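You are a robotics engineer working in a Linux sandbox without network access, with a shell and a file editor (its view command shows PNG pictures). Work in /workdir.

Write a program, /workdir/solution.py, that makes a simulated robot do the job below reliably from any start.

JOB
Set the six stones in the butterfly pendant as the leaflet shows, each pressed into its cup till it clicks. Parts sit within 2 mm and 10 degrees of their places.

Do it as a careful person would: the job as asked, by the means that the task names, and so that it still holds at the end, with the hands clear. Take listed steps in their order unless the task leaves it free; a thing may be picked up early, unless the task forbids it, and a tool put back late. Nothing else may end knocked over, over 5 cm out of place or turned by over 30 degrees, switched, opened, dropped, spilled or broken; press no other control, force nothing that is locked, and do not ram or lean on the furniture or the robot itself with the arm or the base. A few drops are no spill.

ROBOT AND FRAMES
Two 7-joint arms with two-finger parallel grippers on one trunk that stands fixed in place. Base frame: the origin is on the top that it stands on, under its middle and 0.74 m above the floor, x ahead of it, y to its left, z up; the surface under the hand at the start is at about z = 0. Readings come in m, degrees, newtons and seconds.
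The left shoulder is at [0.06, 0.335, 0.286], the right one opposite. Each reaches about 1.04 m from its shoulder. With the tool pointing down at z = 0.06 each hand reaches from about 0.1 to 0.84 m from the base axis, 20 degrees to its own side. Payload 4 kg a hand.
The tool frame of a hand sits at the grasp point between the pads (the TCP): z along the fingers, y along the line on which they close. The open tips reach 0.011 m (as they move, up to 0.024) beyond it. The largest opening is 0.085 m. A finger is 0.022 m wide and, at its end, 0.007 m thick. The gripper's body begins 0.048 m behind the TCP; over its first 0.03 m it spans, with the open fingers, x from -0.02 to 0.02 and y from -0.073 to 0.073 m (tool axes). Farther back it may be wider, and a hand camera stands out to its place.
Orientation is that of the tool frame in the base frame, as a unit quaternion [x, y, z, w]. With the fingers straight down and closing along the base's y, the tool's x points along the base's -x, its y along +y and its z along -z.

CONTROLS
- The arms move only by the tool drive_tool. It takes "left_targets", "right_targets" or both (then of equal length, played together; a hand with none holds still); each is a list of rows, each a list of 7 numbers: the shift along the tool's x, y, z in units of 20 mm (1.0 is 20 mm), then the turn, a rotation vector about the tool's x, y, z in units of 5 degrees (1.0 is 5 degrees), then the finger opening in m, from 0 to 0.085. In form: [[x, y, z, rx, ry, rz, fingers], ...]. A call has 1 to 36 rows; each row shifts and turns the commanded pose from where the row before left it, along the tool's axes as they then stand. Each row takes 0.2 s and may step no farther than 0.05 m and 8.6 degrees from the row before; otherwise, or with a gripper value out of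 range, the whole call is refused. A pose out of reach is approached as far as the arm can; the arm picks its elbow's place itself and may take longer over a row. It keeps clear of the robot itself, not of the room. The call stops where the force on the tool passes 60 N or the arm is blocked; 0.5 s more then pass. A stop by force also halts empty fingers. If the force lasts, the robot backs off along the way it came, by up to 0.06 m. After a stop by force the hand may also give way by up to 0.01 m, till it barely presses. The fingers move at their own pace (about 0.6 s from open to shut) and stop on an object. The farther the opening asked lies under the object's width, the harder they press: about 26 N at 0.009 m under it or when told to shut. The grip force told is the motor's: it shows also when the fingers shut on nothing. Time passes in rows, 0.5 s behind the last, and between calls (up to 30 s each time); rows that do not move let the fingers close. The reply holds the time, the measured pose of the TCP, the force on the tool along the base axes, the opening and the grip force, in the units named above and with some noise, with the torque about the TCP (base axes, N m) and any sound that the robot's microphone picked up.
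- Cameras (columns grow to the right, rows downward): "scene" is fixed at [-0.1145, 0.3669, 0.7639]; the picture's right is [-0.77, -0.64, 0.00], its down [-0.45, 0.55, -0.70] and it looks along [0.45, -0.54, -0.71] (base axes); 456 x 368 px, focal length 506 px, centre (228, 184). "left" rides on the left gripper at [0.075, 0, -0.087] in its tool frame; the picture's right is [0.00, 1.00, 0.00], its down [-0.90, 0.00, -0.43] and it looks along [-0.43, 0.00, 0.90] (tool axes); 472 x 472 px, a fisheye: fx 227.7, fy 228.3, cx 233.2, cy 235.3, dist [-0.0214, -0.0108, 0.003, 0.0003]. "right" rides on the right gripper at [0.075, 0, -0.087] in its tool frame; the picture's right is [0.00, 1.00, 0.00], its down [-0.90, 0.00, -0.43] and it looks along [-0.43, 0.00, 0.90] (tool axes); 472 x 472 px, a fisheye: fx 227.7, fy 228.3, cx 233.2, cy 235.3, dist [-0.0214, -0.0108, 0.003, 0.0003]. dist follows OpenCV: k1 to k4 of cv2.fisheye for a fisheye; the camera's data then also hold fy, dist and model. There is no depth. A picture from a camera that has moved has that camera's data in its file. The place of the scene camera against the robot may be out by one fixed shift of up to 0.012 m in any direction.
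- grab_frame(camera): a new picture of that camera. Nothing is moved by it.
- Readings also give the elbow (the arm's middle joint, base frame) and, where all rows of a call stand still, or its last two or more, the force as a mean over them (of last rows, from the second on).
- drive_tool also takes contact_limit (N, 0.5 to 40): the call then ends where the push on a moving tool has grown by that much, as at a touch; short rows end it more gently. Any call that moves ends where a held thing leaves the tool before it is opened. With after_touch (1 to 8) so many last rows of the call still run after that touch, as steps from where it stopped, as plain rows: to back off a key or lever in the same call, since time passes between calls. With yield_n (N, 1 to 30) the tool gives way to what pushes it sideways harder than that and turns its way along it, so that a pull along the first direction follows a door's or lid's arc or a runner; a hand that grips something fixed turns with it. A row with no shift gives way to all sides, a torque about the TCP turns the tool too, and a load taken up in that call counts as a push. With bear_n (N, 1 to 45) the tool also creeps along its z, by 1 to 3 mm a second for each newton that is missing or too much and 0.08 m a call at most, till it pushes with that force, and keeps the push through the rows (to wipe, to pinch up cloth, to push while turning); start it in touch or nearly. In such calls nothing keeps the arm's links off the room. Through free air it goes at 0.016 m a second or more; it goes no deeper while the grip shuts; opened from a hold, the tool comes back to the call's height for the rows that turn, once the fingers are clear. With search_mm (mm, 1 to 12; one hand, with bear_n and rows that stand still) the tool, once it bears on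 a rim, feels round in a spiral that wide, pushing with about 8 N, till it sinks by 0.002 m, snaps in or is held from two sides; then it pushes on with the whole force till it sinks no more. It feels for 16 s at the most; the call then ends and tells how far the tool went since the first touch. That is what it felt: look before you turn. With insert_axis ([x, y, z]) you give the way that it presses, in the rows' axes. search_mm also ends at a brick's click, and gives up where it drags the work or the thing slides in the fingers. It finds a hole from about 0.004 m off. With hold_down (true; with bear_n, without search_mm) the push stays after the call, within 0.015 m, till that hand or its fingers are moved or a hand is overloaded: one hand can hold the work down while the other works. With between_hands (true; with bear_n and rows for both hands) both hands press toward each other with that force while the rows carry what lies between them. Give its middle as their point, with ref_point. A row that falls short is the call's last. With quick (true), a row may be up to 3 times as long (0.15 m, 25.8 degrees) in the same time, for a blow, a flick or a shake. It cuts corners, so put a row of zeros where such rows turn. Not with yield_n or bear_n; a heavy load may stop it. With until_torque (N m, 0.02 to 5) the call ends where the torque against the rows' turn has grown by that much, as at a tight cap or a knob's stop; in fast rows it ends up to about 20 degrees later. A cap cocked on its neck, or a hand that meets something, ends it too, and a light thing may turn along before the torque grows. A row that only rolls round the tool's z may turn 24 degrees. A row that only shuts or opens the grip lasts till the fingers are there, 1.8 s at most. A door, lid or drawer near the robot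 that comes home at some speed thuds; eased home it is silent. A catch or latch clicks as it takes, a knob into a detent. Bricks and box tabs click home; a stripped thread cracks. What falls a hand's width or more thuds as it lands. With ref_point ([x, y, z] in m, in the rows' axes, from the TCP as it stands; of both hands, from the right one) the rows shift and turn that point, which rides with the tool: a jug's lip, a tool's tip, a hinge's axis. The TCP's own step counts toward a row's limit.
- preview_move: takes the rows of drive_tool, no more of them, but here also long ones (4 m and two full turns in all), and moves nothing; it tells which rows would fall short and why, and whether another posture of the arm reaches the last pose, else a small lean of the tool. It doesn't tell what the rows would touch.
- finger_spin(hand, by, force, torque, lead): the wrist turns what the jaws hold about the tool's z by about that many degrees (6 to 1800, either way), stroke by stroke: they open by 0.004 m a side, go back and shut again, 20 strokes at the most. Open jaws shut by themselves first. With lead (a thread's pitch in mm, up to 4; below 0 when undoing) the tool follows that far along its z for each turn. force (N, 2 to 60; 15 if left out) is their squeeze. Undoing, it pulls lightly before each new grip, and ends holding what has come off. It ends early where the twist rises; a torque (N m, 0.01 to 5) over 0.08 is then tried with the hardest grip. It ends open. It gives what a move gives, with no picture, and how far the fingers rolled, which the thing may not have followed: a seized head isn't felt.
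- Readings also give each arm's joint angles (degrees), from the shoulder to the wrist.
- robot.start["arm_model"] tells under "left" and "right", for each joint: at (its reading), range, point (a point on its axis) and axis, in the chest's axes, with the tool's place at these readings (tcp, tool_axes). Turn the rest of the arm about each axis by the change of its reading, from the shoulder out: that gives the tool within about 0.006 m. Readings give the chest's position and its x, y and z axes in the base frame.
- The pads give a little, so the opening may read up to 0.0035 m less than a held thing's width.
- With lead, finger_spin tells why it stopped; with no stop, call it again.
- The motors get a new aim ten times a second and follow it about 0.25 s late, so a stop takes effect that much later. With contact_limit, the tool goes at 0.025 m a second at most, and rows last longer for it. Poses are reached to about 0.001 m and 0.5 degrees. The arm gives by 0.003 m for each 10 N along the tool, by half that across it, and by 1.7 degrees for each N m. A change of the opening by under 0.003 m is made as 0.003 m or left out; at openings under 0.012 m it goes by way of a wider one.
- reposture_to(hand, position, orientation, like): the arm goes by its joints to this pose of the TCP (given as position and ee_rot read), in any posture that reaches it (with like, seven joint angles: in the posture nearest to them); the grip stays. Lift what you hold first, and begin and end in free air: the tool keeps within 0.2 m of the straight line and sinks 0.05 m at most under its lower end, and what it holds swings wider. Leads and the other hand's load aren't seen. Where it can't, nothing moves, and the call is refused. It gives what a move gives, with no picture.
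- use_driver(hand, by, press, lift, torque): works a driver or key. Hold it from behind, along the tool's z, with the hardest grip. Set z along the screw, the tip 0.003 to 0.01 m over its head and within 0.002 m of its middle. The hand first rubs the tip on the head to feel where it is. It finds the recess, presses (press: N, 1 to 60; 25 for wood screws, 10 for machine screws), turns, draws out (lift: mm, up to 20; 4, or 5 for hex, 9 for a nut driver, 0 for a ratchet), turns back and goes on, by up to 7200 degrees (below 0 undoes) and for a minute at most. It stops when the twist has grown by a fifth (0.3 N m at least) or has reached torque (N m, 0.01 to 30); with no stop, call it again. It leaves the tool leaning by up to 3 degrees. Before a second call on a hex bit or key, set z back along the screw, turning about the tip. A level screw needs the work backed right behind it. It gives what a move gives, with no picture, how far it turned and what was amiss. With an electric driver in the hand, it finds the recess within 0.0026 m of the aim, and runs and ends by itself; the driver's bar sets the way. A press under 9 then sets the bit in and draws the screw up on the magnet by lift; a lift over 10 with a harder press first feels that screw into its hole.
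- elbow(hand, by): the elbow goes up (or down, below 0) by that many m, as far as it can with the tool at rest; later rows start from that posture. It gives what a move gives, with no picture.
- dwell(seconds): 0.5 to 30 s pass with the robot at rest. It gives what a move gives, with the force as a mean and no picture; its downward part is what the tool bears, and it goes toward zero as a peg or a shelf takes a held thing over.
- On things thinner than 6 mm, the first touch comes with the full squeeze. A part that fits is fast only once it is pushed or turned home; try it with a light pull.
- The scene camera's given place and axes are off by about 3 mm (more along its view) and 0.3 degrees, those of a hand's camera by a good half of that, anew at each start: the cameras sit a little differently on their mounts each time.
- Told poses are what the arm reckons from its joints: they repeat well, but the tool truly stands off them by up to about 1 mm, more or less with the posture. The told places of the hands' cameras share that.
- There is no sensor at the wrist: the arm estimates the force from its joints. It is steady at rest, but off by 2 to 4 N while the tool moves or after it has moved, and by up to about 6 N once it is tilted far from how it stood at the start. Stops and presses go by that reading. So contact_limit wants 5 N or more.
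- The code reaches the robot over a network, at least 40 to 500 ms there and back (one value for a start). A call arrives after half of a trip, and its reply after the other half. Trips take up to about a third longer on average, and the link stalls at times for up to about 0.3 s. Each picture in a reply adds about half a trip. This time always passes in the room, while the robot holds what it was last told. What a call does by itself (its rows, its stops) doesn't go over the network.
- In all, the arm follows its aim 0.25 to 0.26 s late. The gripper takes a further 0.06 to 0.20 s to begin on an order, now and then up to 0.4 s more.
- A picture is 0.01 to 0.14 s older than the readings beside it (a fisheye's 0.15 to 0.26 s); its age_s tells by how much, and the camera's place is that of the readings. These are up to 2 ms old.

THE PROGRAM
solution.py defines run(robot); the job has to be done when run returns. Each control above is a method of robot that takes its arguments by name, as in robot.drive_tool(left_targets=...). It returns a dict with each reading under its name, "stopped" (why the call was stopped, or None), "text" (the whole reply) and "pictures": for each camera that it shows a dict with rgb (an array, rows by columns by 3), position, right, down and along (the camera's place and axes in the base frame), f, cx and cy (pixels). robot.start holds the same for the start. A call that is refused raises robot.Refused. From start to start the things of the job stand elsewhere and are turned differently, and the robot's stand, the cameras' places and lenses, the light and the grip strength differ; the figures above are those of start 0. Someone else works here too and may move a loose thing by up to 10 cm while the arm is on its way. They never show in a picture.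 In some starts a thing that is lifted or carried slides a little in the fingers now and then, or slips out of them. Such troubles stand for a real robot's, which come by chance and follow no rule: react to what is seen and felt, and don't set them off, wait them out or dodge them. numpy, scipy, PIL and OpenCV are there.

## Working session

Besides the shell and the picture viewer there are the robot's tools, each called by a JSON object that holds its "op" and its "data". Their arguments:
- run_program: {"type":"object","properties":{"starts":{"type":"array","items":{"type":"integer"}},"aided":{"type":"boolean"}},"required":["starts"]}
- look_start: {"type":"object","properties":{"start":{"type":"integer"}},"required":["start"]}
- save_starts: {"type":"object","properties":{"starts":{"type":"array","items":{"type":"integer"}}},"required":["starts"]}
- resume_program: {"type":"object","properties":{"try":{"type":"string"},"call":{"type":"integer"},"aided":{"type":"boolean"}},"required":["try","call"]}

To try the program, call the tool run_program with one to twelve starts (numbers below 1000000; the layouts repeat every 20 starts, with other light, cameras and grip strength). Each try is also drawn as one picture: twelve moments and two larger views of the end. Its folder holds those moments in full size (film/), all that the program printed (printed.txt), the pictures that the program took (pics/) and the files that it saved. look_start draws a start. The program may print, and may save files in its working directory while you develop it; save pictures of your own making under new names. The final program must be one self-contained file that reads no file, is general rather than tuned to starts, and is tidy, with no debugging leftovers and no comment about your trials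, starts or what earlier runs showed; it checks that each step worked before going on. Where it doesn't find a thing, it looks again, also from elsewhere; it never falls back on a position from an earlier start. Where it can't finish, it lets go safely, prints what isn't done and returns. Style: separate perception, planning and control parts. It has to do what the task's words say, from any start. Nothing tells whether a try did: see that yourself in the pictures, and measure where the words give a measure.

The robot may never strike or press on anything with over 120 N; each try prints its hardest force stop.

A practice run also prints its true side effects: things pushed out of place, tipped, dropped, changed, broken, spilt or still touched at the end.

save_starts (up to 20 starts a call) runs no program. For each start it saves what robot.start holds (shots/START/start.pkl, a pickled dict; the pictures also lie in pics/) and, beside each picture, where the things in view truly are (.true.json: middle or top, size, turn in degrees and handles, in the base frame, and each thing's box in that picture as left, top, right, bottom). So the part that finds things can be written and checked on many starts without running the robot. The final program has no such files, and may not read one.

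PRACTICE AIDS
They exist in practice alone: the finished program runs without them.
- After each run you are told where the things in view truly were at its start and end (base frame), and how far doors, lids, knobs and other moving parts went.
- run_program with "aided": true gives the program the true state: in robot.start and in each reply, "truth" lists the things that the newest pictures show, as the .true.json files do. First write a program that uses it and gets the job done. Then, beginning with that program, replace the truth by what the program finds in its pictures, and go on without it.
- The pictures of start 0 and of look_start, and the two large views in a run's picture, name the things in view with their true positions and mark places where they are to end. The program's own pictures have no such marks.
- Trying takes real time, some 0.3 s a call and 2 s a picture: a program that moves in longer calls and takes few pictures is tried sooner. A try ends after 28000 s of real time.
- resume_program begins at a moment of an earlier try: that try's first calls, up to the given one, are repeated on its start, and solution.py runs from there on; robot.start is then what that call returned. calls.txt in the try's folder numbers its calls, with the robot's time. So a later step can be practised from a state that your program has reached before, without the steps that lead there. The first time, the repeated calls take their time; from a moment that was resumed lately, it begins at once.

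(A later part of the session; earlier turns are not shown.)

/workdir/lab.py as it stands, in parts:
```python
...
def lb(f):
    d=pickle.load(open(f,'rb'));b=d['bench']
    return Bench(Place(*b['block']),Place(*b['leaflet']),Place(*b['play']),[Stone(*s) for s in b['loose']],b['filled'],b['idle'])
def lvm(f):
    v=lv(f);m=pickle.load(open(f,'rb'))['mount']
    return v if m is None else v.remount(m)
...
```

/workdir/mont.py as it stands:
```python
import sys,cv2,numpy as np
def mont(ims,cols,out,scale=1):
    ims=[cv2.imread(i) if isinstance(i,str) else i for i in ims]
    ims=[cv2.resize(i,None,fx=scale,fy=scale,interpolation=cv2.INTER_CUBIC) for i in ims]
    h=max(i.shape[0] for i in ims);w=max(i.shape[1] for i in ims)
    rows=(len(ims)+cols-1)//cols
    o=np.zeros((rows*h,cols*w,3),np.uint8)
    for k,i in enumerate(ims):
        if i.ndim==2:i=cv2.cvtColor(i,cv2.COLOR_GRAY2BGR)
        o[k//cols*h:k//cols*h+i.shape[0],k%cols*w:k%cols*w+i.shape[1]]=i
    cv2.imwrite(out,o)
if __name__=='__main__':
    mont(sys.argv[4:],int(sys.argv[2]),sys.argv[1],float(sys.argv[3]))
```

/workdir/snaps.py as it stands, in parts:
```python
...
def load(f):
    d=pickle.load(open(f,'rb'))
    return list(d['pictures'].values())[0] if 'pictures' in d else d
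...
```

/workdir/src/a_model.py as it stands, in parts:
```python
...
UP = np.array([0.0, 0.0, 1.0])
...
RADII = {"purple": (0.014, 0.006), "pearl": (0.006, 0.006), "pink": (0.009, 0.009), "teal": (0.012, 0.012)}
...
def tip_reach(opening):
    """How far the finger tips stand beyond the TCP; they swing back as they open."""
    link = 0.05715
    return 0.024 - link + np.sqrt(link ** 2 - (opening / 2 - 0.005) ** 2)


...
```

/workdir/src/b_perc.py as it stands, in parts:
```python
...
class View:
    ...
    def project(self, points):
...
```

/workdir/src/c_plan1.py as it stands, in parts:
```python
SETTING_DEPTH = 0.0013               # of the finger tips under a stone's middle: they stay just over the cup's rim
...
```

```bash
cd /workdir && grep -h -E '^(enter|block 1|hover refit)' runs/01[56]_start*/log.txt | awk '/^hover/{h=$0} /^block 1/{b=$0} /^enter/{print $0 " | " b " | " h}' | sed 's/hover refit [a-z]* //; s/block 1 //; s/ True//' | cut -c1-210 | sort | head -100
```

```text
enter pearl w11.5 [[-0.2, 0.2, 0.2]] | ([-0.1, -0.4, 0.0], np.float64(0.02)) (0.49, [124], 0.89) | all 120 [-0.0, -0.0, -0.0] single 139 [-0.1, -0.3, -0.0]
enter pearl w11.5 [[-0.3, -0.1, -0.2]] | ([-0.0, 0.3, 0.0], np.float64(0.07)) (0.66, [90], 0.71) | all 128 [-0.0, -0.1, 0.0] single 147 [-0.0, -0.6, -0.0]
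enter pearl w11.5 [[-0.3, -0.5, 0.1]] | ([0.2, 0.2, 0.0], np.float64(0.04)) (0.34, [90], 0.72) | all 131 [-0.0, -0.1, 0.0] single 143 [0.0, -0.3, -0.0]
enter pearl w11.5 [[0.0, 0.1, 0.4]] | ([0.2, 0.1, 0.0], np.float64(0.03)) (0.46, [116], 0.84) | all 118 [-0.0, 0.0, -0.0] single 130 [-0.1, 0.1, -0.0]
enter pearl w11.6 [[-0.2, 0.4, -0.1]] | ([-0.2, 0.2, 0.0], np.float64(0.04)) (0.44, [92], 0.73) | all 134 [-0.1, -0.1, -0.0] single 148 [-0.7, -0.5, -0.0]
enter pearl w11.6 [[0.0, 0.3, -0.4]] | ([0.1, 0.5, 0.0], np.float64(0.03)) (0.46, [74], 0.59) | all 138 [0.1, -0.0, 0.0] single 146 [0.5, -0.2, 0.0]
enter pearl w11.6 [[0.3, -0.1, 1.4], [-0.4, 0.1, 1.4], [-0.1, 0.1, 1.5]] False | ([0.1, 0.0, 0.0], np.float64(0.01)) (0.4, [127], 0.91) | all 116 [0.1, -0.0, 0.0] single 130 [0.2, 0.0, 0.0]
enter pearl w11.9 [[-0.3, 0.3, -0.1]] | ([0.3, 0.2, 0.0], np.float64(-0.02)) (0.43, [111], 0.79) | all 138 [-0.0, 0.1, -0.0] single 140 [0.3, 0.5, -0.0]
enter pearl w11.9 [[0.1, 0.5, 0.1]] | ([0.2, 0.3, 0.0], np.float64(0.03)) (0.38, [124], 0.89) | all 124 [0.0, 0.1, 0.0] single 133 [0.0, 0.4, 0.0]
enter pearl w12.0 [[-0.2, -0.6, -0.2]] | ([-0.2, 0.1, 0.0], np.float64(-0.02)) (0.28, [79], 0.64) | all 137 [-0.1, 0.0, 0.0] single 141 [-0.4, 0.1, 0.0]
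enter pearl w12.0 [[-0.3, 0.0, -0.2]] | ([-0.3, -0.0, 0.0], np.float64(-0.04)) (0.42, [106], 0.77) | all 120 [0.0, 0.0, 0.0] single 144 [0.2, -0.0, 0.0]
enter pearl w12.0 [[0.4, 0.1, 0.9]] | ([0.0, 0.3, 0.0], np.float64(-0.04)) (0.65, [131], 0.94) | all 123 [-0.1, 0.0, 0.0] single 126 [-0.3, -0.1, 0.0]
enter pearl w12.1 [[-0.5, 0.5, -0.7]] | ([0.2, 0.3, 0.0], np.float64(-0.03)) (0.41, [117], 0.85) | all 130 [0.1, 0.0, 0.0] single 139 [0.3, -0.1, -0.0]
enter pearl w12.1 [[0.1, 0.2, 0.5]] | ([0.0, -0.1, 0.0], np.float64(0.02)) (0.47, [117], 0.85) | all 116 [-0.1, -0.2, 0.0] single 134 [-0.0, -0.6, 0.0]
enter pearl w12.2 [[-0.0, 0.4, 0.7]] | ([-0.1, 0.4, 0.0], np.float64(-0.01)) (0.44, [107], 0.77) | all 120 [0.0, 0.1, -0.0] single 141 [0.1, 0.4, -0.0]
enter pearl w12.2 [[-0.6, -0.5, -1.1]] | ([-0.0, -0.3, 0.0], np.float64(-0.01)) (0.47, [108], 0.78) | all 124 [0.0, 0.0, 0.0] single 138 [-0.1, -0.2, 0.0]
enter pink w17.5 [[-0.2, -0.1, 0.4]] | ([-0.3, 0.3, 0.0], np.float64(-0.03)) (0.34, [59], 0.97) | all 183 [-0.0, 0.0, 0.0] single 247 [-0.1, 0.0, 0.0]
enter pink w17.5 [[0.0, -0.1, 0.3]] | ([0.2, 0.4, 0.0], np.float64(0.01)) (0.24, [63], 1.0) | all 201 [-0.1, -0.1, -0.0] single 230 [-0.1, -0.4, -0.0]
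enter pink w17.5 [[0.2, 0.0, -0.2]] | ([0.0, -0.5, 0.0], np.float64(-0.03)) (0.35, [79], 1.0) | all 226 [-0.1, 0.1, 0.0] single 252 [-0.5, 0.1, 0.0]
enter pink w17.5 [[0.3, 0.0, 0.2]] | ([0.2, -0.7, 0.0], np.float64(-0.01)) (0.37, [68], 0.96) | all 200 [-0.1, 0.0, 0.0] single 238 [-0.9, 0.2, 0.0]
enter pink w17.5 [[0.4, -0.2, 0.1]] | ([0.1, 0.3, 0.0], np.float64(-0.12)) (0.29, [76], 0.94) | all 210 [-0.1, -0.1, -0.0] single 253 [-1.0, -0.6, -0.0]
enter pink w17.6 [[-0.2, -0.3, -0.0]] | ([0.3, -0.4, 0.0], np.float64(-0.11)) (0.43, [103], 0.9) | all 200 [-0.1, -0.0, 0.0] single 219 [-0.4, -0.0, 0.0]
enter pink w17.6 [[-0.2, 0.1, -0.2]] | ([0.3, -0.0, 0.0], np.float64(-0.04)) (0.27, [102], 0.95) | all 211 [0.1, -0.0, -0.0] single 219 [0.4, -0.2, -0.0]
enter pink w17.6 [[0.1, -0.2, -0.4]] | ([-0.3, 0.2, 0.0], np.float64(0.04)) (0.57, [71], 0.97) | all 215 [-0.2, 0.0, -0.0] single 255 [-1.3, 0.1, -0.0]
enter pink w17.6 [[0.2, -0.1, -0.0]] | ([0.1, 0.1, 0.0], np.float64(0.0)) (0.5, [74], 1.0) | all 191 [-0.1, -0.0, 0.0] single 235 [-0.4, -0.2, 0.0]
enter pink w17.6 [[0.2, -0.5, -0.1]] | ([-0.1, 0.1, 0.0], np.float64(-0.01)) (0.61, [59], 0.88) | all 195 [0.0, -0.1, 0.0] single 212 [-0.0, -0.4, 0.0]
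enter pink w17.6 [[0.3, -0.2, 0.5]] | ([-0.3, 0.3, 0.0], np.float64(0.06)) (0.32, [110], 0.94) | all 218 [-0.1, 0.1, 0.0] single 245 [-0.4, 0.5, 0.0]
enter pink w17.7 [[-0.2, -0.3, -0.0]] | ([0.1, -0.0, 0.0], np.float64(-0.04)) (0.38, [108], 0.95) | all 202 [0.0, 0.0, 0.0] single 218 [0.0, 0.0, 0.0]
enter pink w17.7 [[-0.3, -0.5, 0.3]] | ([0.0, 0.2, 0.0], np.float64(-0.06)) (0.49, [109], 0.92) | all 199 [-0.0, -0.0, -0.0] single 250 [-0.4, -0.1, -0.0]
enter pink w17.7 [[0.1, -0.3, -0.4]] | ([-0.2, -0.2, 0.0], np.float64(-0.03)) (0.46, [112], 0.97) | all 183 [-0.3, -0.2, -0.0] single 212 [-0.8, -0.4, -0.0]
enter pink w17.7 [[0.2, 0.2, 0.1]] | ([-0.4, 0.0, 0.0], np.float64(0.05)) (0.52, [72], 1.0) | all 227 [-0.1, -0.0, 0.0] single 259 [-1.3, -0.6, 0.0]
enter pink w17.9 [[-0.1, 0.0, 0.3]] | ([0.1, -0.0, 0.0], np.float64(-0.06)) (0.39, [60], 1.0) | all 214 [-0.1, 0.0, -0.0] single 226 [-0.5, -0.1, -0.0]
enter pink w17.9 [[-0.1, 0.1, -0.3]] | ([0.2, -0.1, 0.0], np.float64(0.02)) (0.43, [72], 0.97) | all 206 [-0.1, -0.0, -0.0] single 219 [-0.3, -0.0, -0.0]
enter pink w17.9 [[-0.7, -0.2, 0.9]] | ([0.0, -0.2, 0.0], np.float64(-0.0)) (0.31, [102], 0.88) | all 218 [0.0, 0.0, 0.0] single 255 [0.1, -0.3, -0.0]
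enter pink w17.9 [[0.0, -0.3, 0.5]] | ([-0.1, 0.2, 0.0], np.float64(-0.02)) (0.27, [100], 0.95) | all 216 [-0.0, 0.1, 0.0] single 249 [-0.2, 0.5, 0.0]
enter pink w17.9 [[0.2, -0.0, 0.4]] | ([-0.2, 0.0, 0.0], np.float64(0.0)) (0.4, [97], 0.92) | all 204 [-0.0, 0.0, 0.0] single 223 [0.1, 0.3, 0.0]
enter pink w17.9 [[0.4, 0.5, 0.1]] | ([-0.3, -0.3, 0.0], np.float64(-0.03)) (0.3, [63], 0.97) | all 207 [-0.3, -0.1, -0.0] single 238 [-1.5, -0.3, -0.0]
enter pink w18.0 [[-0.0, 0.1, -0.1]] | ([0.2, -0.4, 0.0], np.float64(-0.01)) (0.48, [99], 0.95) | all 211 [0.0, -0.2, 0.0] single 237 [-0.1, -0.8, 0.0]
enter pink w18.0 [[-0.4, -0.5, 0.2]] | ([0.0, 0.4, 0.0], np.float64(0.05)) (0.54, [66], 1.0) | all 190 [-0.2, 0.2, 0.0] single 234 [-1.3, 0.0, 0.0]
enter pink w18.0 [[-0.5, -0.4, -0.4]] | ([0.3, -0.2, 0.0], np.float64(-0.07)) (0.51, [111], 0.97) | all 202 [-0.1, 0.0, 0.0] single 231 [-0.6, -0.1, -0.0]
enter pink w18.0 [[0.3, 0.0, 0.3]] | ([-0.0, 0.2, 0.0], np.float64(-0.0)) (0.51, [101], 0.94) | all 180 [0.0, -0.3, 0.0] single 229 [-0.1, -0.7, 0.0]
enter pink w18.1 [[-0.1, -0.0, 0.0]] | ([0.4, 0.4, 0.0], np.float64(0.03)) (0.27, [62], 0.86) | all 212 [-0.0, 0.0, 0.0] single 227 [-0.0, 0.1, 0.0]
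enter pink w18.1 [[-0.1, -0.1, 0.1]] | ([0.1, 0.3, 0.0], np.float64(-0.01)) (0.39, [100], 0.94) | all 194 [-0.1, -0.0, 0.0] single 227 [-0.6, 0.2, 0.0]
enter pink w18.1 [[-0.4, 0.1, 0.1]] | ([0.2, 0.1, 0.0], np.float64(-0.02)) (0.4, [108], 0.97) | all 204 [-0.2, -0.2, 0.0] single 247 [-0.9, -0.8, 0.0]
enter pink w18.1 [[0.1, 0.2, 0.0]] | ([0.4, 0.3, 0.0], np.float64(-0.06)) (0.25, [63], 0.98) | all 229 [-0.2, 0.1, 0.0] single 253 [-0.9, 0.4, 0.0]
enter pink w18.2 [[-0.0, 0.0, 0.2]] | ([0.0, -0.2, 0.0], np.float64(-0.08)) (0.39, [58], 0.92) | all 208 [-0.0, 0.0, -0.0] single 242 [-0.3, 0.2, 0.0]
enter purple w11.9 [[-0.3, 0.7, 0.2]] | ([-0.2, -0.3, 0.0], np.float64(0.02)) (0.53, [122], 0.9) | all 223 [-0.0, -0.2, -0.0] single 236 [-0.2, -0.4, -0.0]
enter purple w11.9 [[-0.5, 0.1, 0.3]] | ([0.4, 0.1, 0.0], np.float64(0.03)) (0.36, [98], 0.75) | all 219 [-0.4, 0.1, -0.0] single 250 [-0.9, 0.2, -0.0]
enter purple w11.9 [[0.2, -0.5, -0.0]] | ([0.2, -0.2, 0.0], np.float64(0.05)) (0.56, [106], 0.79) | all 222 [-0.2, 0.1, 0.0] single 236 [-0.7, 0.4, 0.0]
enter purple w12.0 [[-0.1, 0.1, 0.3]] | ([-0.1, -0.1, 0.0], np.float64(0.01)) (0.38, [89], 0.69) | all 214 [-0.1, 0.0, 0.0] single 233 [-0.6, -0.0, 0.0]
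enter purple w12.0 [[-0.1, 0.3, 0.3]] | ([0.1, 0.3, 0.0], np.float64(0.03)) (0.53, [118], 0.87) | all 223 [-0.1, -0.0, -0.0] single 245 [-0.6, -0.2, -0.0]
enter purple w12.0 [[-0.2, 0.3, 0.4]] | ([-0.3, -0.2, 0.0], np.float64(0.04)) (0.31, [93], 0.68) | all 201 [-0.2, -0.1, -0.0] single 237 [-0.8, -0.3, -0.0]
enter purple w12.0 [[-0.4, -0.3, 0.1]] | ([-0.3, 0.3, 0.0], np.float64(0.02)) (0.52, [110], 0.8) | all 177 [-0.2, -0.1, -0.0] single 190 [-0.4, -0.3, -0.0]
enter purple w12.0 [[0.0, -0.2, 0.1]] | ([0.2, 0.4, 0.0], np.float64(0.02)) (0.7, [90], 0.65) | all 194 [-0.5, 0.0, 0.0] single 239 [-0.9, -0.1, 0.0]
enter purple w12.0 [[0.0, 0.2, 0.3]] | ([-0.3, 0.2, 0.0], np.float64(-0.0)) (0.47, [96], 0.71) | all 166 [-0.5, -0.1, -0.0] single 185 [-0.9, -0.5, -0.0]
enter purple w12.0 [[0.4, -0.0, 0.3]] | ([-0.3, -0.3, 0.0], np.float64(0.02)) (0.35, [104], 0.81) | all 184 [-0.1, -0.2, 0.0] single 237 [-0.5, -0.8, 0.0]
enter purple w12.1 [[-0.0, -0.4, -0.4]] | ([0.4, -0.2, 0.0], np.float64(0.07)) (1.03, [116], 0.86) | all 180 [-0.1, -0.3, 0.0] single 208 [-0.8, -1.2, 0.0]
enter purple w12.1 [[0.0, 0.1, -0.4]] | ([0.4, 0.3, 0.0], np.float64(0.04)) (0.65, [107], 0.78) | all 169 [-0.2, -0.0, -0.0] single 170 [-0.6, 0.0, -0.0]
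enter purple w12.1 [[0.1, 0.1, -0.1]] | ([-0.1, 0.0, 0.0], np.float64(-0.02)) (0.41, [107], 0.84) | all 183 [-0.1, -0.1, 0.0] single 241 [-0.6, -0.1, -0.0]
enter purple w12.2 [[-0.3, 0.3, 0.5]] | ([-0.2, -0.4, 0.0], np.float64(0.05)) (0.43, [92], 0.71) | all 236 [-0.1, -0.0, 0.0] single 250 [-0.4, -0.1, 0.0]
enter purple w12.2 [[0.2, -0.7, -0.8]] | ([0.2, -0.1, 0.0], np.float64(0.06)) (0.53, [107], 0.78) | all 182 [-0.8, 0.0, 0.0] single 198 [-1.5, 0.1, 0.0]
enter teal w23.5 [[-0.0, 0.1, 0.6]] | ([0.2, -0.3, 0.0], np.float64(0.06)) (0.27, [60], 1.0) | all 386 [-0.2, 0.1, 0.0] single 413 [-0.7, 0.6, 0.0]
enter teal w23.5 [[-0.5, -0.5, -0.6]] | ([-0.1, 0.4, 0.0], np.float64(-0.09)) (0.42, [108], 0.91) | all 380 [-0.1, -0.0, 0.0] single 410 [-0.4, -0.2, 0.0]
enter teal w23.5 [[0.1, -0.1, 0.1]] | ([-0.3, -0.4, 0.0], np.float64(0.07)) (0.31, [59], 1.0) | all 407 [-0.2, 0.1, 0.0] single 431 [-0.6, 0.5, 0.0]
enter teal w23.5 [[0.2, 0.3, 0.2]] | ([0.1, -0.6, 0.0], np.float64(-0.0)) (0.37, [56], 0.97) | all 383 [-0.3, -0.2, 0.0] single 424 [-0.9, -0.6, 0.0]
enter teal w23.5 [[0.5, -0.1, 2.3], [-0.2, -0.0, 1.7], [0.8, -0.3, 1.2]] | ([-0.2, 0.1, 0.0], np.float64(-0.02)) (0.38, [60], 1.0) | all 363 [-0.1, 0.1, -0.0] single 406 [-1.1, 0.7, 0.0]
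enter teal w23.5 [[0.5, -0.2, 1.3]] | ([0.3, -0.2, 0.0], np.float64(0.07)) (0.32, [61], 1.0) | all 399 [-0.1, -0.0, 0.0] single 427 [-0.4, -0.1, 0.0]
enter teal w23.5 [[0.6, 0.2, 1.2]] | ([-0.2, 0.2, 0.0], np.float64(0.01)) (0.4, [61], 1.0) | all 398 [-0.2, 0.0, -0.0] single 431 [-1.0, -0.0, -0.0]
enter teal w23.6 [[-0.1, 0.5, 0.5]] | ([-0.2, -0.1, 0.0], np.float64(0.02)) (0.39, [61], 1.0) | all 384 [-0.1, 0.1, 0.0] single 417 [-0.3, 0.4, 0.0]
enter teal w23.6 [[-0.2, -0.2, 0.4]] | ([-0.1, 0.1, 0.0], np.float64(0.03)) (0.43, [108], 0.91) | all 365 [-0.1, 0.1, 0.0] single 387 [-0.6, 0.2, 0.0]
enter teal w23.6 [[-0.3, 0.4, 0.3]] | ([-0.0, 0.3, 0.0], np.float64(-0.0)) (0.43, [107], 0.9) | all 391 [-0.1, 0.0, -0.0] single 411 [-0.2, 0.2, -0.0]
enter teal w23.6 [[-0.7, 0.3, 0.3]] | ([0.1, 0.4, 0.0], np.float64(-0.07)) (0.37, [108], 0.93) | all 384 [-0.6, 0.3, -0.0] single 441 [-1.0, 0.5, -0.0]
enter teal w23.6 [[0.3, -0.0, 0.6]] | ([-0.4, -0.1, 0.0], np.float64(-0.03)) (0.37, [108], 0.89) | all 376 [-0.1, -0.1, 0.0] single 415 [-0.5, -0.4, 0.0]
enter teal w23.6 [[0.6, -0.1, 0.5]] | ([0.1, -0.4, 0.0], np.float64(0.08)) (0.46, [61], 0.98) | all 391 [-0.4, -0.0, -0.0] single 434 [-1.3, -0.1, -0.0]
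enter teal w23.7 [[-0.2, -0.5, -0.2]] | ([-0.6, -0.2, 0.0], np.float64(0.03)) (0.41, [60], 1.0) | all 396 [-0.1, 0.1, 0.0] single 445 [-0.5, 0.3, 0.0]
enter teal w23.8 [[-0.0, -0.5, -0.2]] | ([-0.1, 0.0, 0.0], np.float64(0.09)) (0.43, [108], 0.91) | all 373 [-0.2, -0.1, 0.0] single 369 [-0.8, 0.1, -0.0]
enter teal w23.8 [[-0.2, 0.2, 0.1]] | ([-0.4, -0.3, 0.0], np.float64(0.0)) (0.45, [60], 1.0) | all 386 [-0.3, -0.1, -0.0] single 430 [-1.1, -0.5, 0.0]
enter teal w23.9 [[-0.3, 0.0, 0.1]] | ([-0.0, 0.0, 0.0], np.float64(0.07)) (0.45, [110], 0.89) | all 403 [-0.1, -0.1, 0.0] single 419 [-0.4, -0.2, 0.0]
enter teal w23.9 [[0.0, 0.1, 0.4]] | ([0.1, -0.2, 0.0], np.float64(0.01)) (0.32, [62], 1.0) | all 401 [-0.0, -0.1, -0.0] single 422 [-0.2, -0.7, -0.0]
enter teal w23.9 [[0.3, -0.1, 0.1]] | ([0.0, 0.1, 0.0], np.float64(0.01)) (0.44, [109], 0.89) | all 390 [-0.2, 0.1, -0.0] single 418 [-0.8, 0.2, -0.0]
enter teal w23.9 [[0.4, 0.2, -0.0]] | ([0.3, -0.8, 0.0], np.float64(0.15)) (0.5, [61], 1.0) | all 393 [-0.2, -0.1, -0.0] single 444 [-1.1, -0.5, -0.0]
enter teal w23.9 [[0.5, 0.1, 0.1]] | ([-0.2, 0.2, 0.0], np.float64(-0.04)) (0.36, [59], 1.0) | all 377 [-0.1, 0.0, 0.0] single 396 [-0.6, -0.0, 0.0]
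enter teal w24.0 [[-0.2, 0.2, 0.5]] | ([0.0, -0.3, 0.0], np.float64(-0.05)) (0.31, [61], 1.0) | all 394 [-0.2, 0.2, 0.0] single 425 [-0.4, 0.6, 0.0]
enter teal w24.0 [[-0.3, -0.1, 0.1]] | ([0.6, -0.2, 0.0], np.float64(0.08)) (0.3, [59], 1.0) | all 387 [-0.4, -0.1, 0.0] single 439 [-1.1, -0.3, 0.0]
enter teal w24.0 [[0.4, -0.6, -0.0]] | ([-0.2, 0.0, 0.0], np.float64(0.05)) (0.34, [110], 0.92) | all 382 [-0.2, -0.1, -0.0] single 417 [-0.5, -0.1, -0.0]
enter teal w24.0 [[0.5, -0.3, 0.4]] | ([-0.3, -0.4, 0.0], np.float64(-0.01)) (0.32, [59], 1.0) | all 392 [-0.3, 0.2, 0.0] single 432 [-0.4, 0.6, 0.0]
enter teal w24.1 [[-0.5, 0.2, 0.2]] | ([-0.4, -0.5, 0.0], np.float64(0.01)) (0.39, [59], 1.0) | all 387 [-0.1, -0.1, -0.0] single 415 [-0.5, -0.5, -0.0]
enter teal w24.1 [[0.4, -0.3, -0.3]] | ([0.1, 0.6, 0.0], np.float64(-0.02)) (0.51, [61], 1.0) | all 402 [-0.2, -0.0, -0.0] single 438 [-1.1, -0.0, 0.0]
enter teal w24.1 [[0.5, 0.1, 0.3]] | ([0.2, -0.1, 0.0], np.float64(-0.08)) (0.24, [59], 1.0) | all 388 [-0.3, 0.1, 0.0] single 431 [-0.7, 0.1, 0.0]
enter teal w24.2 [[-0.2, -0.1, 0.5]] | ([0.0, -0.0, 0.0], np.float64(-0.04)) (0.35, [62], 1.0) | all 397 [-0.2, 0.1, 0.0] single 442 [-0.7, -0.1, 0.0]
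enter teal w24.2 [[-0.2, 0.3, 0.3]] | ([-0.6, -0.2, 0.0], np.float64(-0.03)) (0.55, [60], 1.0) | all 394 [-0.3, -0.1, -0.0] single 437 [-0.7, -0.7, -0.0]
```

```bash
cd /workdir && cat > t21.py <<'E'
from lab import *
import re
def hov(f,kind,along=None):
    v=lvm(f);d=pickle.load(open(f,'rb'));w=d['last'][v.hand+'_width']
    c=np.array([0,0,tip_reach(2*RADII[kind][1])-SETTING_DEPTH]);x,y=v.project(v.tcp+v.tool@c)
    im=v.lens['rgb'][...,::-1].copy();x0,y0=int(x)-40,int(y)-40
    im=cv2.resize(im[y0:y0+80,x0:x0+80],None,fx=4,fy=4,interpolation=cv2.INTER_CUBIC)
    cv2.drawMarker(im,(int((x-x0+.5)*4),int((y-y0+.5)*4)),(0,255,0),0,10,1)
    cv2.putText(im,f.split('/')[1][4:]+' '+f.split('/')[-1][5:8],(3,14),0,0.5,(0,255,255),1);return im
L=[('runs/015_start5/snap_028_set_right.pkl','pearl'),('runs/015_start5/snap_037_set_right.pkl','pearl'),('runs/015_start1/snap_049_set_left.pkl','teal'),('runs/015_start1/snap_056_set_left.pkl','teal')]
L+=[(f,'teal') for f in sorted(glob.glob('runs/014_start13/snap_*_set_*'))[-4:]]
mont([hov(*a) for a in L],4,'v/a.png')
E
python3 t21.py; grep -E '^enter' runs/014_start13/log.txt;  ls runs/014_start13/snap_*_set_*
```

```text
enter pearl w11.9 [[-0.0, 0.9, 0.2]] True
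enter pink w17.7 [[0.3, 0.3, -0.0]] True
enter pink w17.7 [[0.5, -0.5, -0.0]] True
enter teal w23.5 [[0.8, 0.1, 2.2], [-0.1, -0.4, 2.3], [0.8, 0.2, 2.3]] False
enter teal w23.5 [[0.1, 0.3, 0.4]] True
enter teal w23.5 [[0.2, 0.1, -0.3]] True
runs/014_start13/snap_038_set_right.pkl
runs/014_start13/snap_045_set_right.pkl
runs/014_start13/snap_052_set_right.pkl
runs/014_start13/snap_059_set_right.pkl
runs/014_start13/snap_068_set_right.pkl
runs/014_start13/snap_075_set_right.pkl
```

View /workdir/v/a.png

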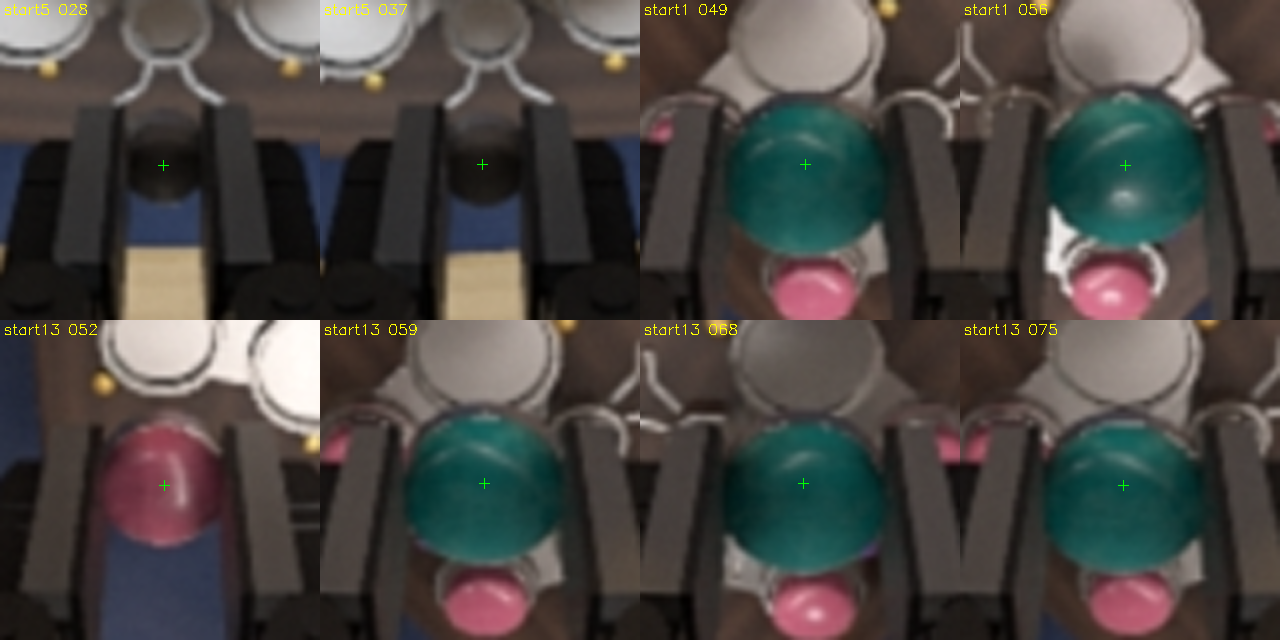

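```bash
cd /workdir && for d in runs/01[2-6]_start*; do grep -H -E 'left the tool|came up without' $d/log.txt | grep -v SETBACK.*arrive | sed 's/log.txt://; s/j\[.*e\[[^]]*\]//; s/the commanded.*//' | cut -c6-170; done
```

```text
012_start13/SETBACK take the fingers came up without the purple stone
012_start18/  t165 drive r p[239.5, -160.5, 147.7] w0.0 g20 F[-1.1, -0.2, -0.3] j[53, 7, 11, 135, -3, 38, -31] ez0.70 heard: thud stopped in row 8 (right hand): the 
012_start18/  t323 drive r p[279.2, -202.3, 150.8] w0.0 g18 F[0.6, -0.6, 2.2] j[-1, 6, -8, 140, -31, 36, 108] ez0.70 heard: thud hardest press of base, trunk or arm 
012_start6/  t108 drive r p[413.5, 100.7, 45.7] w0.0 g35 F[0.9, 0.8, 0.5] j[51, 49, 1, 82, -1, 48, -111] ez0.56 stopped in row 1 (right hand): the held thing left th
012_start6/SETBACK take the fingers came up without the purple stone
014_start13/  t162 repos r p[182.8, -28.6, 81.1] w0.0 g30 F[-1.3, -0.8, 1.0]  stopped (right hand): the held thing left the tool; 
014_start13/  t416 repos r p[224.8, 86.3, 99.5] w0.0 g27 F[-0.5, -3.2, 1.7]  stopped (right hand): the held thing left the tool; 
014_start18/  t118 repos r p[353.8, 133.1, 83.0] w0.0 g20 F[-0.3, 0.3, -0.1]  stopped (right hand): the held thing left the tool; 
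014_start18/  t476 repos r p[280.0, -151.2, 78.9] w0.0 g20 F[0.5, 0.5, 1.6]  stopped (right hand): the held thing left the tool; 
015_start4/  t682 drive r p[445.6, 189.4, 70.3] w0.0 g20 F[-0.9, 0.4, -0.7]  stopped in row 2 (right hand): the held thing left the tool; 
015_start5/  t417 repos r p[280.9, -113.2, 80.4] w0.0 g27 F[-0.7, -2.1, -0.9]  stopped (right hand): the held thing left the tool; 
015_start7/SETBACK take the fingers came up without the purple stone
016_start10/SETBACK take the fingers came up without the pearl stone
016_start11/SETBACK take the fingers came up without the pearl stone
016_start12/SETBACK take the fingers came up without the purple stone
016_start15/  t447 repos r p[233.6, 33.3, 78.6] w0.0 g25 F[-0.7, 1.3, 0.1]  stopped (right hand): the held thing left the tool; 
016_start15/  t568 repos r p[233.5, 32.9, 78.9] w0.0 g25 F[-1.2, 1.2, -0.1]  stopped (right hand): the held thing left the tool; 
016_start15/  t693 repos r p[233.1, 32.8, 79.1] w0.0 g26 F[-0.3, 2.0, 1.1]  stopped (right hand): the held thing left the tool; 
016_start16/  t934 repos l p[277.9, -66.6, 78.8] w0.0 g31 F[0.5, 0.2, 0.5]  stopped (left hand): the held thing left the tool; 
016_start16/SETBACK take the fingers came up without the teal stone
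```

```bash
cd /workdir && cat > t22.py <<'E'
from lab import *
fs=sorted(glob.glob('runs/016_start9/snap_*inspect*'))
ims=[]
for f in [fs[i] for i in (0,1,3,4,5,6)]+sorted(glob.glob('runs/016_start15/snap_*inspect*'))[3:7]+sorted(glob.glob('runs/016_start12/snap_*inspect*'))[5:7]:
    v=lvm(f);b=lb(f);x,y=v.project(b.block.origin+UP*0.03);x0,y0=int(x)-106,int(y)-106
    im=cv2.resize(v.lens['rgb'][max(y0,0):y0+212,x0:x0+212,::-1],(424,424),interpolation=cv2.INTER_CUBIC);ims.append(im)
mont(ims,4,'v/a.png')
E
python3 t22.py
```

```text
(no output)
```

View /workdir/v/a.png

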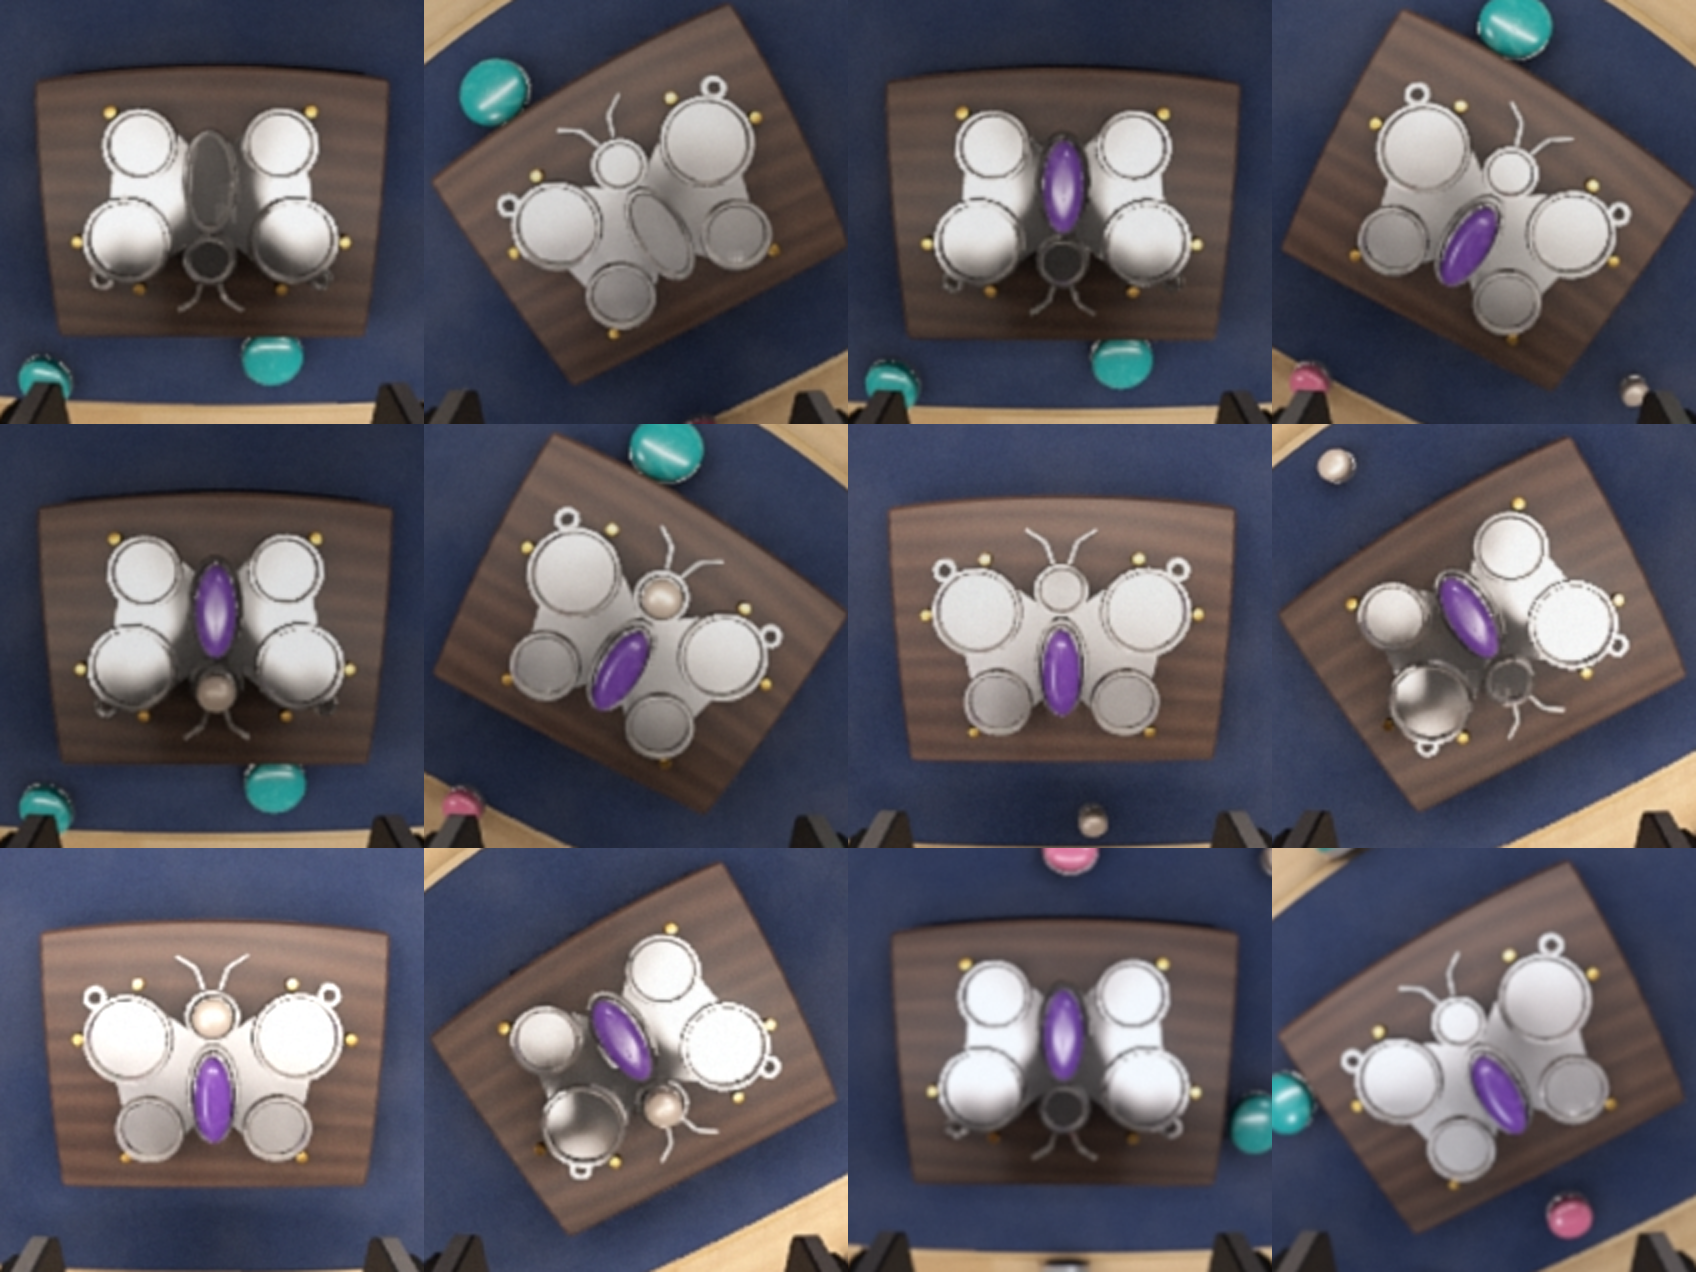

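```bash
cd /workdir && grep -B9 -A1 -E 'left the tool;' runs/016_start15/log.txt | grep -v -E '^(SETBACK|  snap)' | cut -c1-190 | sed 's/stopped.*/STOP/' | head -60; echo; grep -B6 -E 'left the tool;' runs/016_start16/log.txt | cut -c1-160| sed 's/stopped.*/STOP/' | head -8;  grep -B5 -E 't476 .*left the tool;' runs/014_start18/log.txt | cut -c1-160| sed 's/stopped.*/STOP/'
```

```text
  t439 repos r p[233.1, 33.0, 78.7] w24.0 g0 F[-0.4, 1.7, 0.0] j[64, 32, 0, 113, 0, 35, 125] e[0.16, -0.13, 0.64]
== take t=439
take pink r at [233.2, 33.4, 16.5] tilt 0 yaw/pitch [10.0, 0.0] put None along 0.0 skew 0 cost 1.6
hover refit pink all 214 [-0.1, 0.1, 0.0] single 255 [-1.1, -0.0, 0.0]
  t442 drive r p[233.4, 33.2, 38.8] w24.0 g0 F[-0.7, 0.5, 1.0] j[64, 37, -1, 114, 1, 29, 125] e[0.18, -0.11, 0.62]
  t443 drive r p[233.4, 33.2, 39.5] w18.0 g33 F[-0.9, 1.2, 0.1] j[64, 36, -1, 114, 1, 29, 125] e[0.18, -0.11, 0.62]
  t444 drive r p[233.5, 33.9, 79.9] w18.0 g33 F[-1.5, 0.2, -1.0] j[63, 32, -2, 113, 1, 36, 124] e[0.16, -0.14, 0.64]
== set_stone t=444
  t447 repos r p[233.6, 33.3, 78.6] w0.0 g25 F[-0.7, 1.3, 0.1] j[63, 32, -2, 113, 2, 36, 74] e[0.16, -0.14, 0.64] STOP
== survey t=447
--
  t551 repos r p[233.5, 33.1, 79.6] w24.0 g0 F[0.6, 1.5, -0.9] j[61, 32, -4, 113, 4, 35, 142] e[0.17, -0.14, 0.64]
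== take t=551
take pink r at [233.3, 33.1, 16.5] tilt 0 yaw/pitch [30.0, 0.0] put None along 0.0 skew 0 cost 1.6
hover refit pink all 214 [-0.1, 0.1, 0.0] single 249 [-1.1, -0.3, 0.0]
  t554 drive r p[233.4, 33.3, 38.9] w24.0 g0 F[-0.1, 2.4, 1.1] j[62, 37, -3, 115, 4, 29, 142] e[0.18, -0.11, 0.62]
  t556 drive r p[233.3, 33.3, 38.9] w17.5 g33 F[-0.1, 2.6, 1.3] j[62, 37, -3, 115, 4, 29, 142] e[0.18, -0.11, 0.62]
  t557 drive r p[233.6, 32.9, 79.7] w17.5 g32 F[-0.5, 1.0, -1.8] j[61, 32, -4, 113, 4, 35, 142] e[0.17, -0.14, 0.64]
== set_stone t=557
  t568 repos r p[233.5, 32.9, 78.9] w0.0 g25 F[-1.2, 1.2, -0.1] j[64, 32, 0, 113, 0, 35, -90] e[0.16, -0.14, 0.64] STOP
== survey t=568
--
  t681 repos r p[232.6, 32.5, 79.3] w24.0 g0 F[0.1, 3.4, -0.7] j[61, 32, -4, 113, 4, 36, 142] e[0.17, -0.14, 0.64]
== take t=681
take pink r at [233.0, 33.1, 16.5] tilt 0 yaw/pitch [30.0, 0.0] put None along 0.0 skew 0 cost 1.6
hover refit pink all 213 [-0.2, -0.0, -0.0] single 255 [-1.3, -0.4, -0.0]
  t684 drive r p[232.6, 33.0, 39.0] w24.0 g0 F[-1.2, 1.2, 0.3] j[61, 37, -4, 114, 5, 29, 141] e[0.18, -0.11, 0.62]
  t685 drive r p[233.2, 33.8, 39.3] w18.0 g33 F[-1.8, 1.9, 1.6] j[61, 37, -4, 114, 5, 29, 141] e[0.19, -0.11, 0.62]
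  t686 drive r p[233.1, 33.3, 79.3] w18.0 g33 F[-1.1, 1.4, -1.3] j[62, 32, -3, 113, 2, 36, 144] e[0.17, -0.14, 0.64]
== set_stone t=686
  t693 repos r p[233.1, 32.8, 79.1] w0.0 g26 F[-0.3, 2.0, 1.1] j[63, 32, -2, 113, 1, 36, 56] e[0.16, -0.14, 0.64] STOP
== survey t=693

  snap 59 taketeal
hover refit teal all 381 [-0.2, 0.0, -0.0] single 410 [-0.5, -0.0, -0.0]
  t928 drive l p[277.9, -66.7, 38.3] w30.4 g0 F[-0.4, 0.4, 0.8] j[60, 41, -2, 105, 2, 35, 88] e[0.2, 0.1, 0.61]
  t929 drive l p[277.9, -66.6, 38.5] w23.9 g43 F[-0.4, 0.4, 1.1] j[60, 40, -2, 105, 2, 35, 88] e[0.2, 0.1, 0.61]
  t930 drive l p[278.1, -66.4, 79.1] w23.9 g43 F[1.5, 0.2, -0.1] j[59, 36, -2, 103, 2, 41, 88] e[0.19, 0.12, 0.63]
== set_stone t=930
  t934 repos l p[277.9, -66.6, 78.8] w0.0 g31 F[0.5, 0.2, 0.5] j[61, 36, 0, 103, 0, 41, 16] e[0.19, 0.12, 0.63] STOP
SETBACK set_stone the left hand didn't arrive (STOP
hover refit pearl all 130 [-0.1, 0.0, 0.0] single 129 [-0.6, 0.2, 0.0]
  t464 drive r p[280.1, -150.9, 39.2] w18.5 g0 F[0.8, 0.6, 2.5] j[39, 29, 1, 136, -2, 14, -97] e[0.22, -0.2, 0.65]
  t465 drive r p[280.3, -151.2, 39.7] w12.0 g25 F[0.4, -0.9, 1.8] j[39, 29, 1, 136, -2, 15, -97] e[0.22, -0.21, 0.65]
  t466 drive r p[280.2, -151.2, 80.2] w12.0 g25 F[1.7, -1.0, 0.7] j[40, 22, 2, 134, -2, 24, -97] e[0.18, -0.23, 0.68]
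== set_stone t=466
  t476 repos r p[280.0, -151.2, 78.9] w0.0 g20 F[0.5, 0.5, 1.6] j[37, 22, -2, 134, 2, 24, 89] e[0.19, -0.24, 0.68] STOP
```

```bash
cd /workdir && grep -E '^(take|spotted|truth)' runs/016_start15/log.txt | sed 's/\] \[(.*//' | cut -c1-260 | sed -n '8,40p'
```

```text
take pearl r at [155.2, -78.2, 16.5] tilt 0 yaw/pitch [120.0, 0.0] put None along 0.0 skew 0 cost 2.1
spotted [('pink', [121.7, 45.7, 10.7], 60)
truth [('purp', [0.225, -0.064, 0.036], 0), ('crea', [0.25, -0.064, 0.036], 0), ('teal', [0.289, -0.267, 0.017], 0), ('teal', [0.254, 0.108, 0.017], 0), ('pink', [0.121, 0.046, 0.01], 60), ('pink', [0.153, -0.27, 0.017], 0)]
take pink r at [121.7, 45.7, 10.7] tilt 60 yaw/pitch [170.0, -8.0] put -40 along 7.5 skew 7 cost 18.3
spotted [('pink', [233.2, 33.4, 16.5], 0)
truth [('purp', [0.225, -0.064, 0.036], 0), ('crea', [0.25, -0.064, 0.036], 0), ('teal', [0.289, -0.267, 0.017], 0), ('teal', [0.254, 0.108, 0.017], 0), ('pink', [0.233, 0.033, 0.017], 0), ('pink', [0.153, -0.27, 0.017], 0)]
take pink r at [233.2, 33.4, 16.5] tilt 0 yaw/pitch [10.0, 0.0] put None along 0.0 skew 0 cost 1.6
spotted [('teal', [254.3, 108.9, 16.5], 0), ('teal', [289.3, -266.5, 16.5], 0), ('pink', [152.5, -269.1, 16.5], 0), ('pink', [233.7, 33.5, 16.5], 0)
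truth [('purp', [0.225, -0.064, 0.036], 0), ('crea', [0.25, -0.064, 0.036], 0), ('teal', [0.289, -0.267, 0.017], 0), ('teal', [0.254, 0.108, 0.017], 0), ('pink', [0.233, 0.033, 0.017], 0), ('pink', [0.153, -0.27, 0.017], 0)]
spotted [('pink', [233.3, 33.1, 16.5], 0)
truth [('purp', [0.225, -0.064, 0.036], 0), ('crea', [0.25, -0.064, 0.036], 0), ('teal', [0.289, -0.267, 0.017], 0), ('teal', [0.254, 0.108, 0.017], 0), ('pink', [0.233, 0.033, 0.017], 0), ('pink', [0.153, -0.27, 0.017], 0)]
take pink r at [233.3, 33.1, 16.5] tilt 0 yaw/pitch [30.0, 0.0] put None along 0.0 skew 0 cost 1.6
spotted [('teal', [254.2, 108.9, 16.5], 0), ('teal', [289.7, -266.6, 16.5], 0), ('pink', [233.4, 33.5, 16.5], 0), ('pink', [152.9, -269.1, 16.5], 0)
truth [('purp', [0.225, -0.064, 0.036], 0), ('crea', [0.25, -0.064, 0.036], 0), ('teal', [0.289, -0.267, 0.017], 0), ('teal', [0.254, 0.108, 0.017], 0), ('pink', [0.233, 0.033, 0.017], 0), ('pink', [0.153, -0.27, 0.017], 0)]
spotted [('pink', [233.0, 33.1, 16.5], 0)
truth [('purp', [0.225, -0.064, 0.036], 0), ('crea', [0.25, -0.064, 0.036], 0), ('teal', [0.289, -0.267, 0.017], 0), ('teal', [0.254, 0.108, 0.017], 0), ('pink', [0.233, 0.033, 0.017], 0), ('pink', [0.153, -0.27, 0.017], 0)]
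take pink r at [233.0, 33.1, 16.5] tilt 0 yaw/pitch [30.0, 0.0] put None along 0.0 skew 0 cost 1.6
spotted [('teal', [254.4, 108.4, 16.5], 0), ('teal', [289.3, -266.9, 16.5], 0), ('pink', [152.6, -268.9, 16.5], 0), ('pink', [232.4, 32.1, 16.5], 0)
truth [('purp', [0.225, -0.064, 0.036], 0), ('crea', [0.25, -0.064, 0.036], 0), ('teal', [0.289, -0.267, 0.017], 0), ('teal', [0.254, 0.108, 0.017], 0), ('pink', [0.233, 0.032, 0.017], 0), ('pink', [0.153, -0.27, 0.017], 0)]
spotted [('pink', [232.2, 32.2, 16.5], 0)
truth [('purp', [0.225, -0.064, 0.036], 0), ('crea', [0.25, -0.064, 0.036], 0), ('teal', [0.289, -0.267, 0.017], 0), ('teal', [0.254, 0.108, 0.017], 0), ('pink', [0.233, 0.032, 0.017], 0), ('pink', [0.153, -0.27, 0.017], 0)]
take pink r at [232.2, 32.2, 16.5] tilt 0 yaw/pitch [30.0, 0.0] put None along 0.0 skew 0 cost 1.9
spotted [('pink', [153.0, -270.0, 16.5], 0)
truth [('purp', [0.225, -0.064, 0.036], 0), ('crea', [0.25, -0.064, 0.036], 0), ('teal', [0.289, -0.267, 0.017], 0), ('teal', [0.254, 0.108, 0.017], 0), ('pink', [0.213, -0.086, 0.036], 0), ('pink', [0.153, -0.27, 0.017], 0)]
spotted [('teal', [254.4, 109.3, 16.5], 0), ('teal', [289.4, -266.0, 16.5], 0), ('pink', [152.7, -269.4, 16.5], 0)
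truth [('purp', [0.225, -0.064, 0.036], 0), ('crea', [0.25, -0.064, 0.036], 0), ('teal', [0.289, -0.267, 0.017], 0), ('teal', [0.254, 0.108, 0.017], 0), ('pink', [0.213, -0.086, 0.036], 0), ('pink', [0.153, -0.27, 0.017], 0)]
spotted [('pink', [152.9, -269.4, 16.5], 0)
truth [('purp', [0.225, -0.064, 0.036], 0), ('crea', [0.25, -0.064, 0.036], 0), ('teal', [0.289, -0.267, 0.017], 0), ('teal', [0.254, 0.108, 0.017], 0), ('pink', [0.213, -0.086, 0.036], 0), ('pink', [0.153, -0.27, 0.017], 0)]
take pink l at [152.9, -269.4, 16.5] tilt 0 yaw/pitch [220.0, 0.0] put None along -5.0 skew 0 cost 3.7
spotted [('teal', [253.0, 108.3, 16.5], 0)
truth [('purp', [0.225, -0.065, 0.036], 0), ('crea', [0.25, -0.064, 0.036], 0), ('teal', [0.289, -0.267, 0.017], 0), ('teal', [0.254, 0.108, 0.017], 0), ('pink', [0.213, -0.086, 0.036], 0), ('pink', [0.213, -0.043, 0.036], 0)]
take teal l at [253.0, 108.3, 16.5] tilt 0 yaw/pitch [220.0, 0.0] put None along -2.5 skew 0 cost 1.8
spotted [('teal', [289.0, -266.2, 16.5], 0)
```

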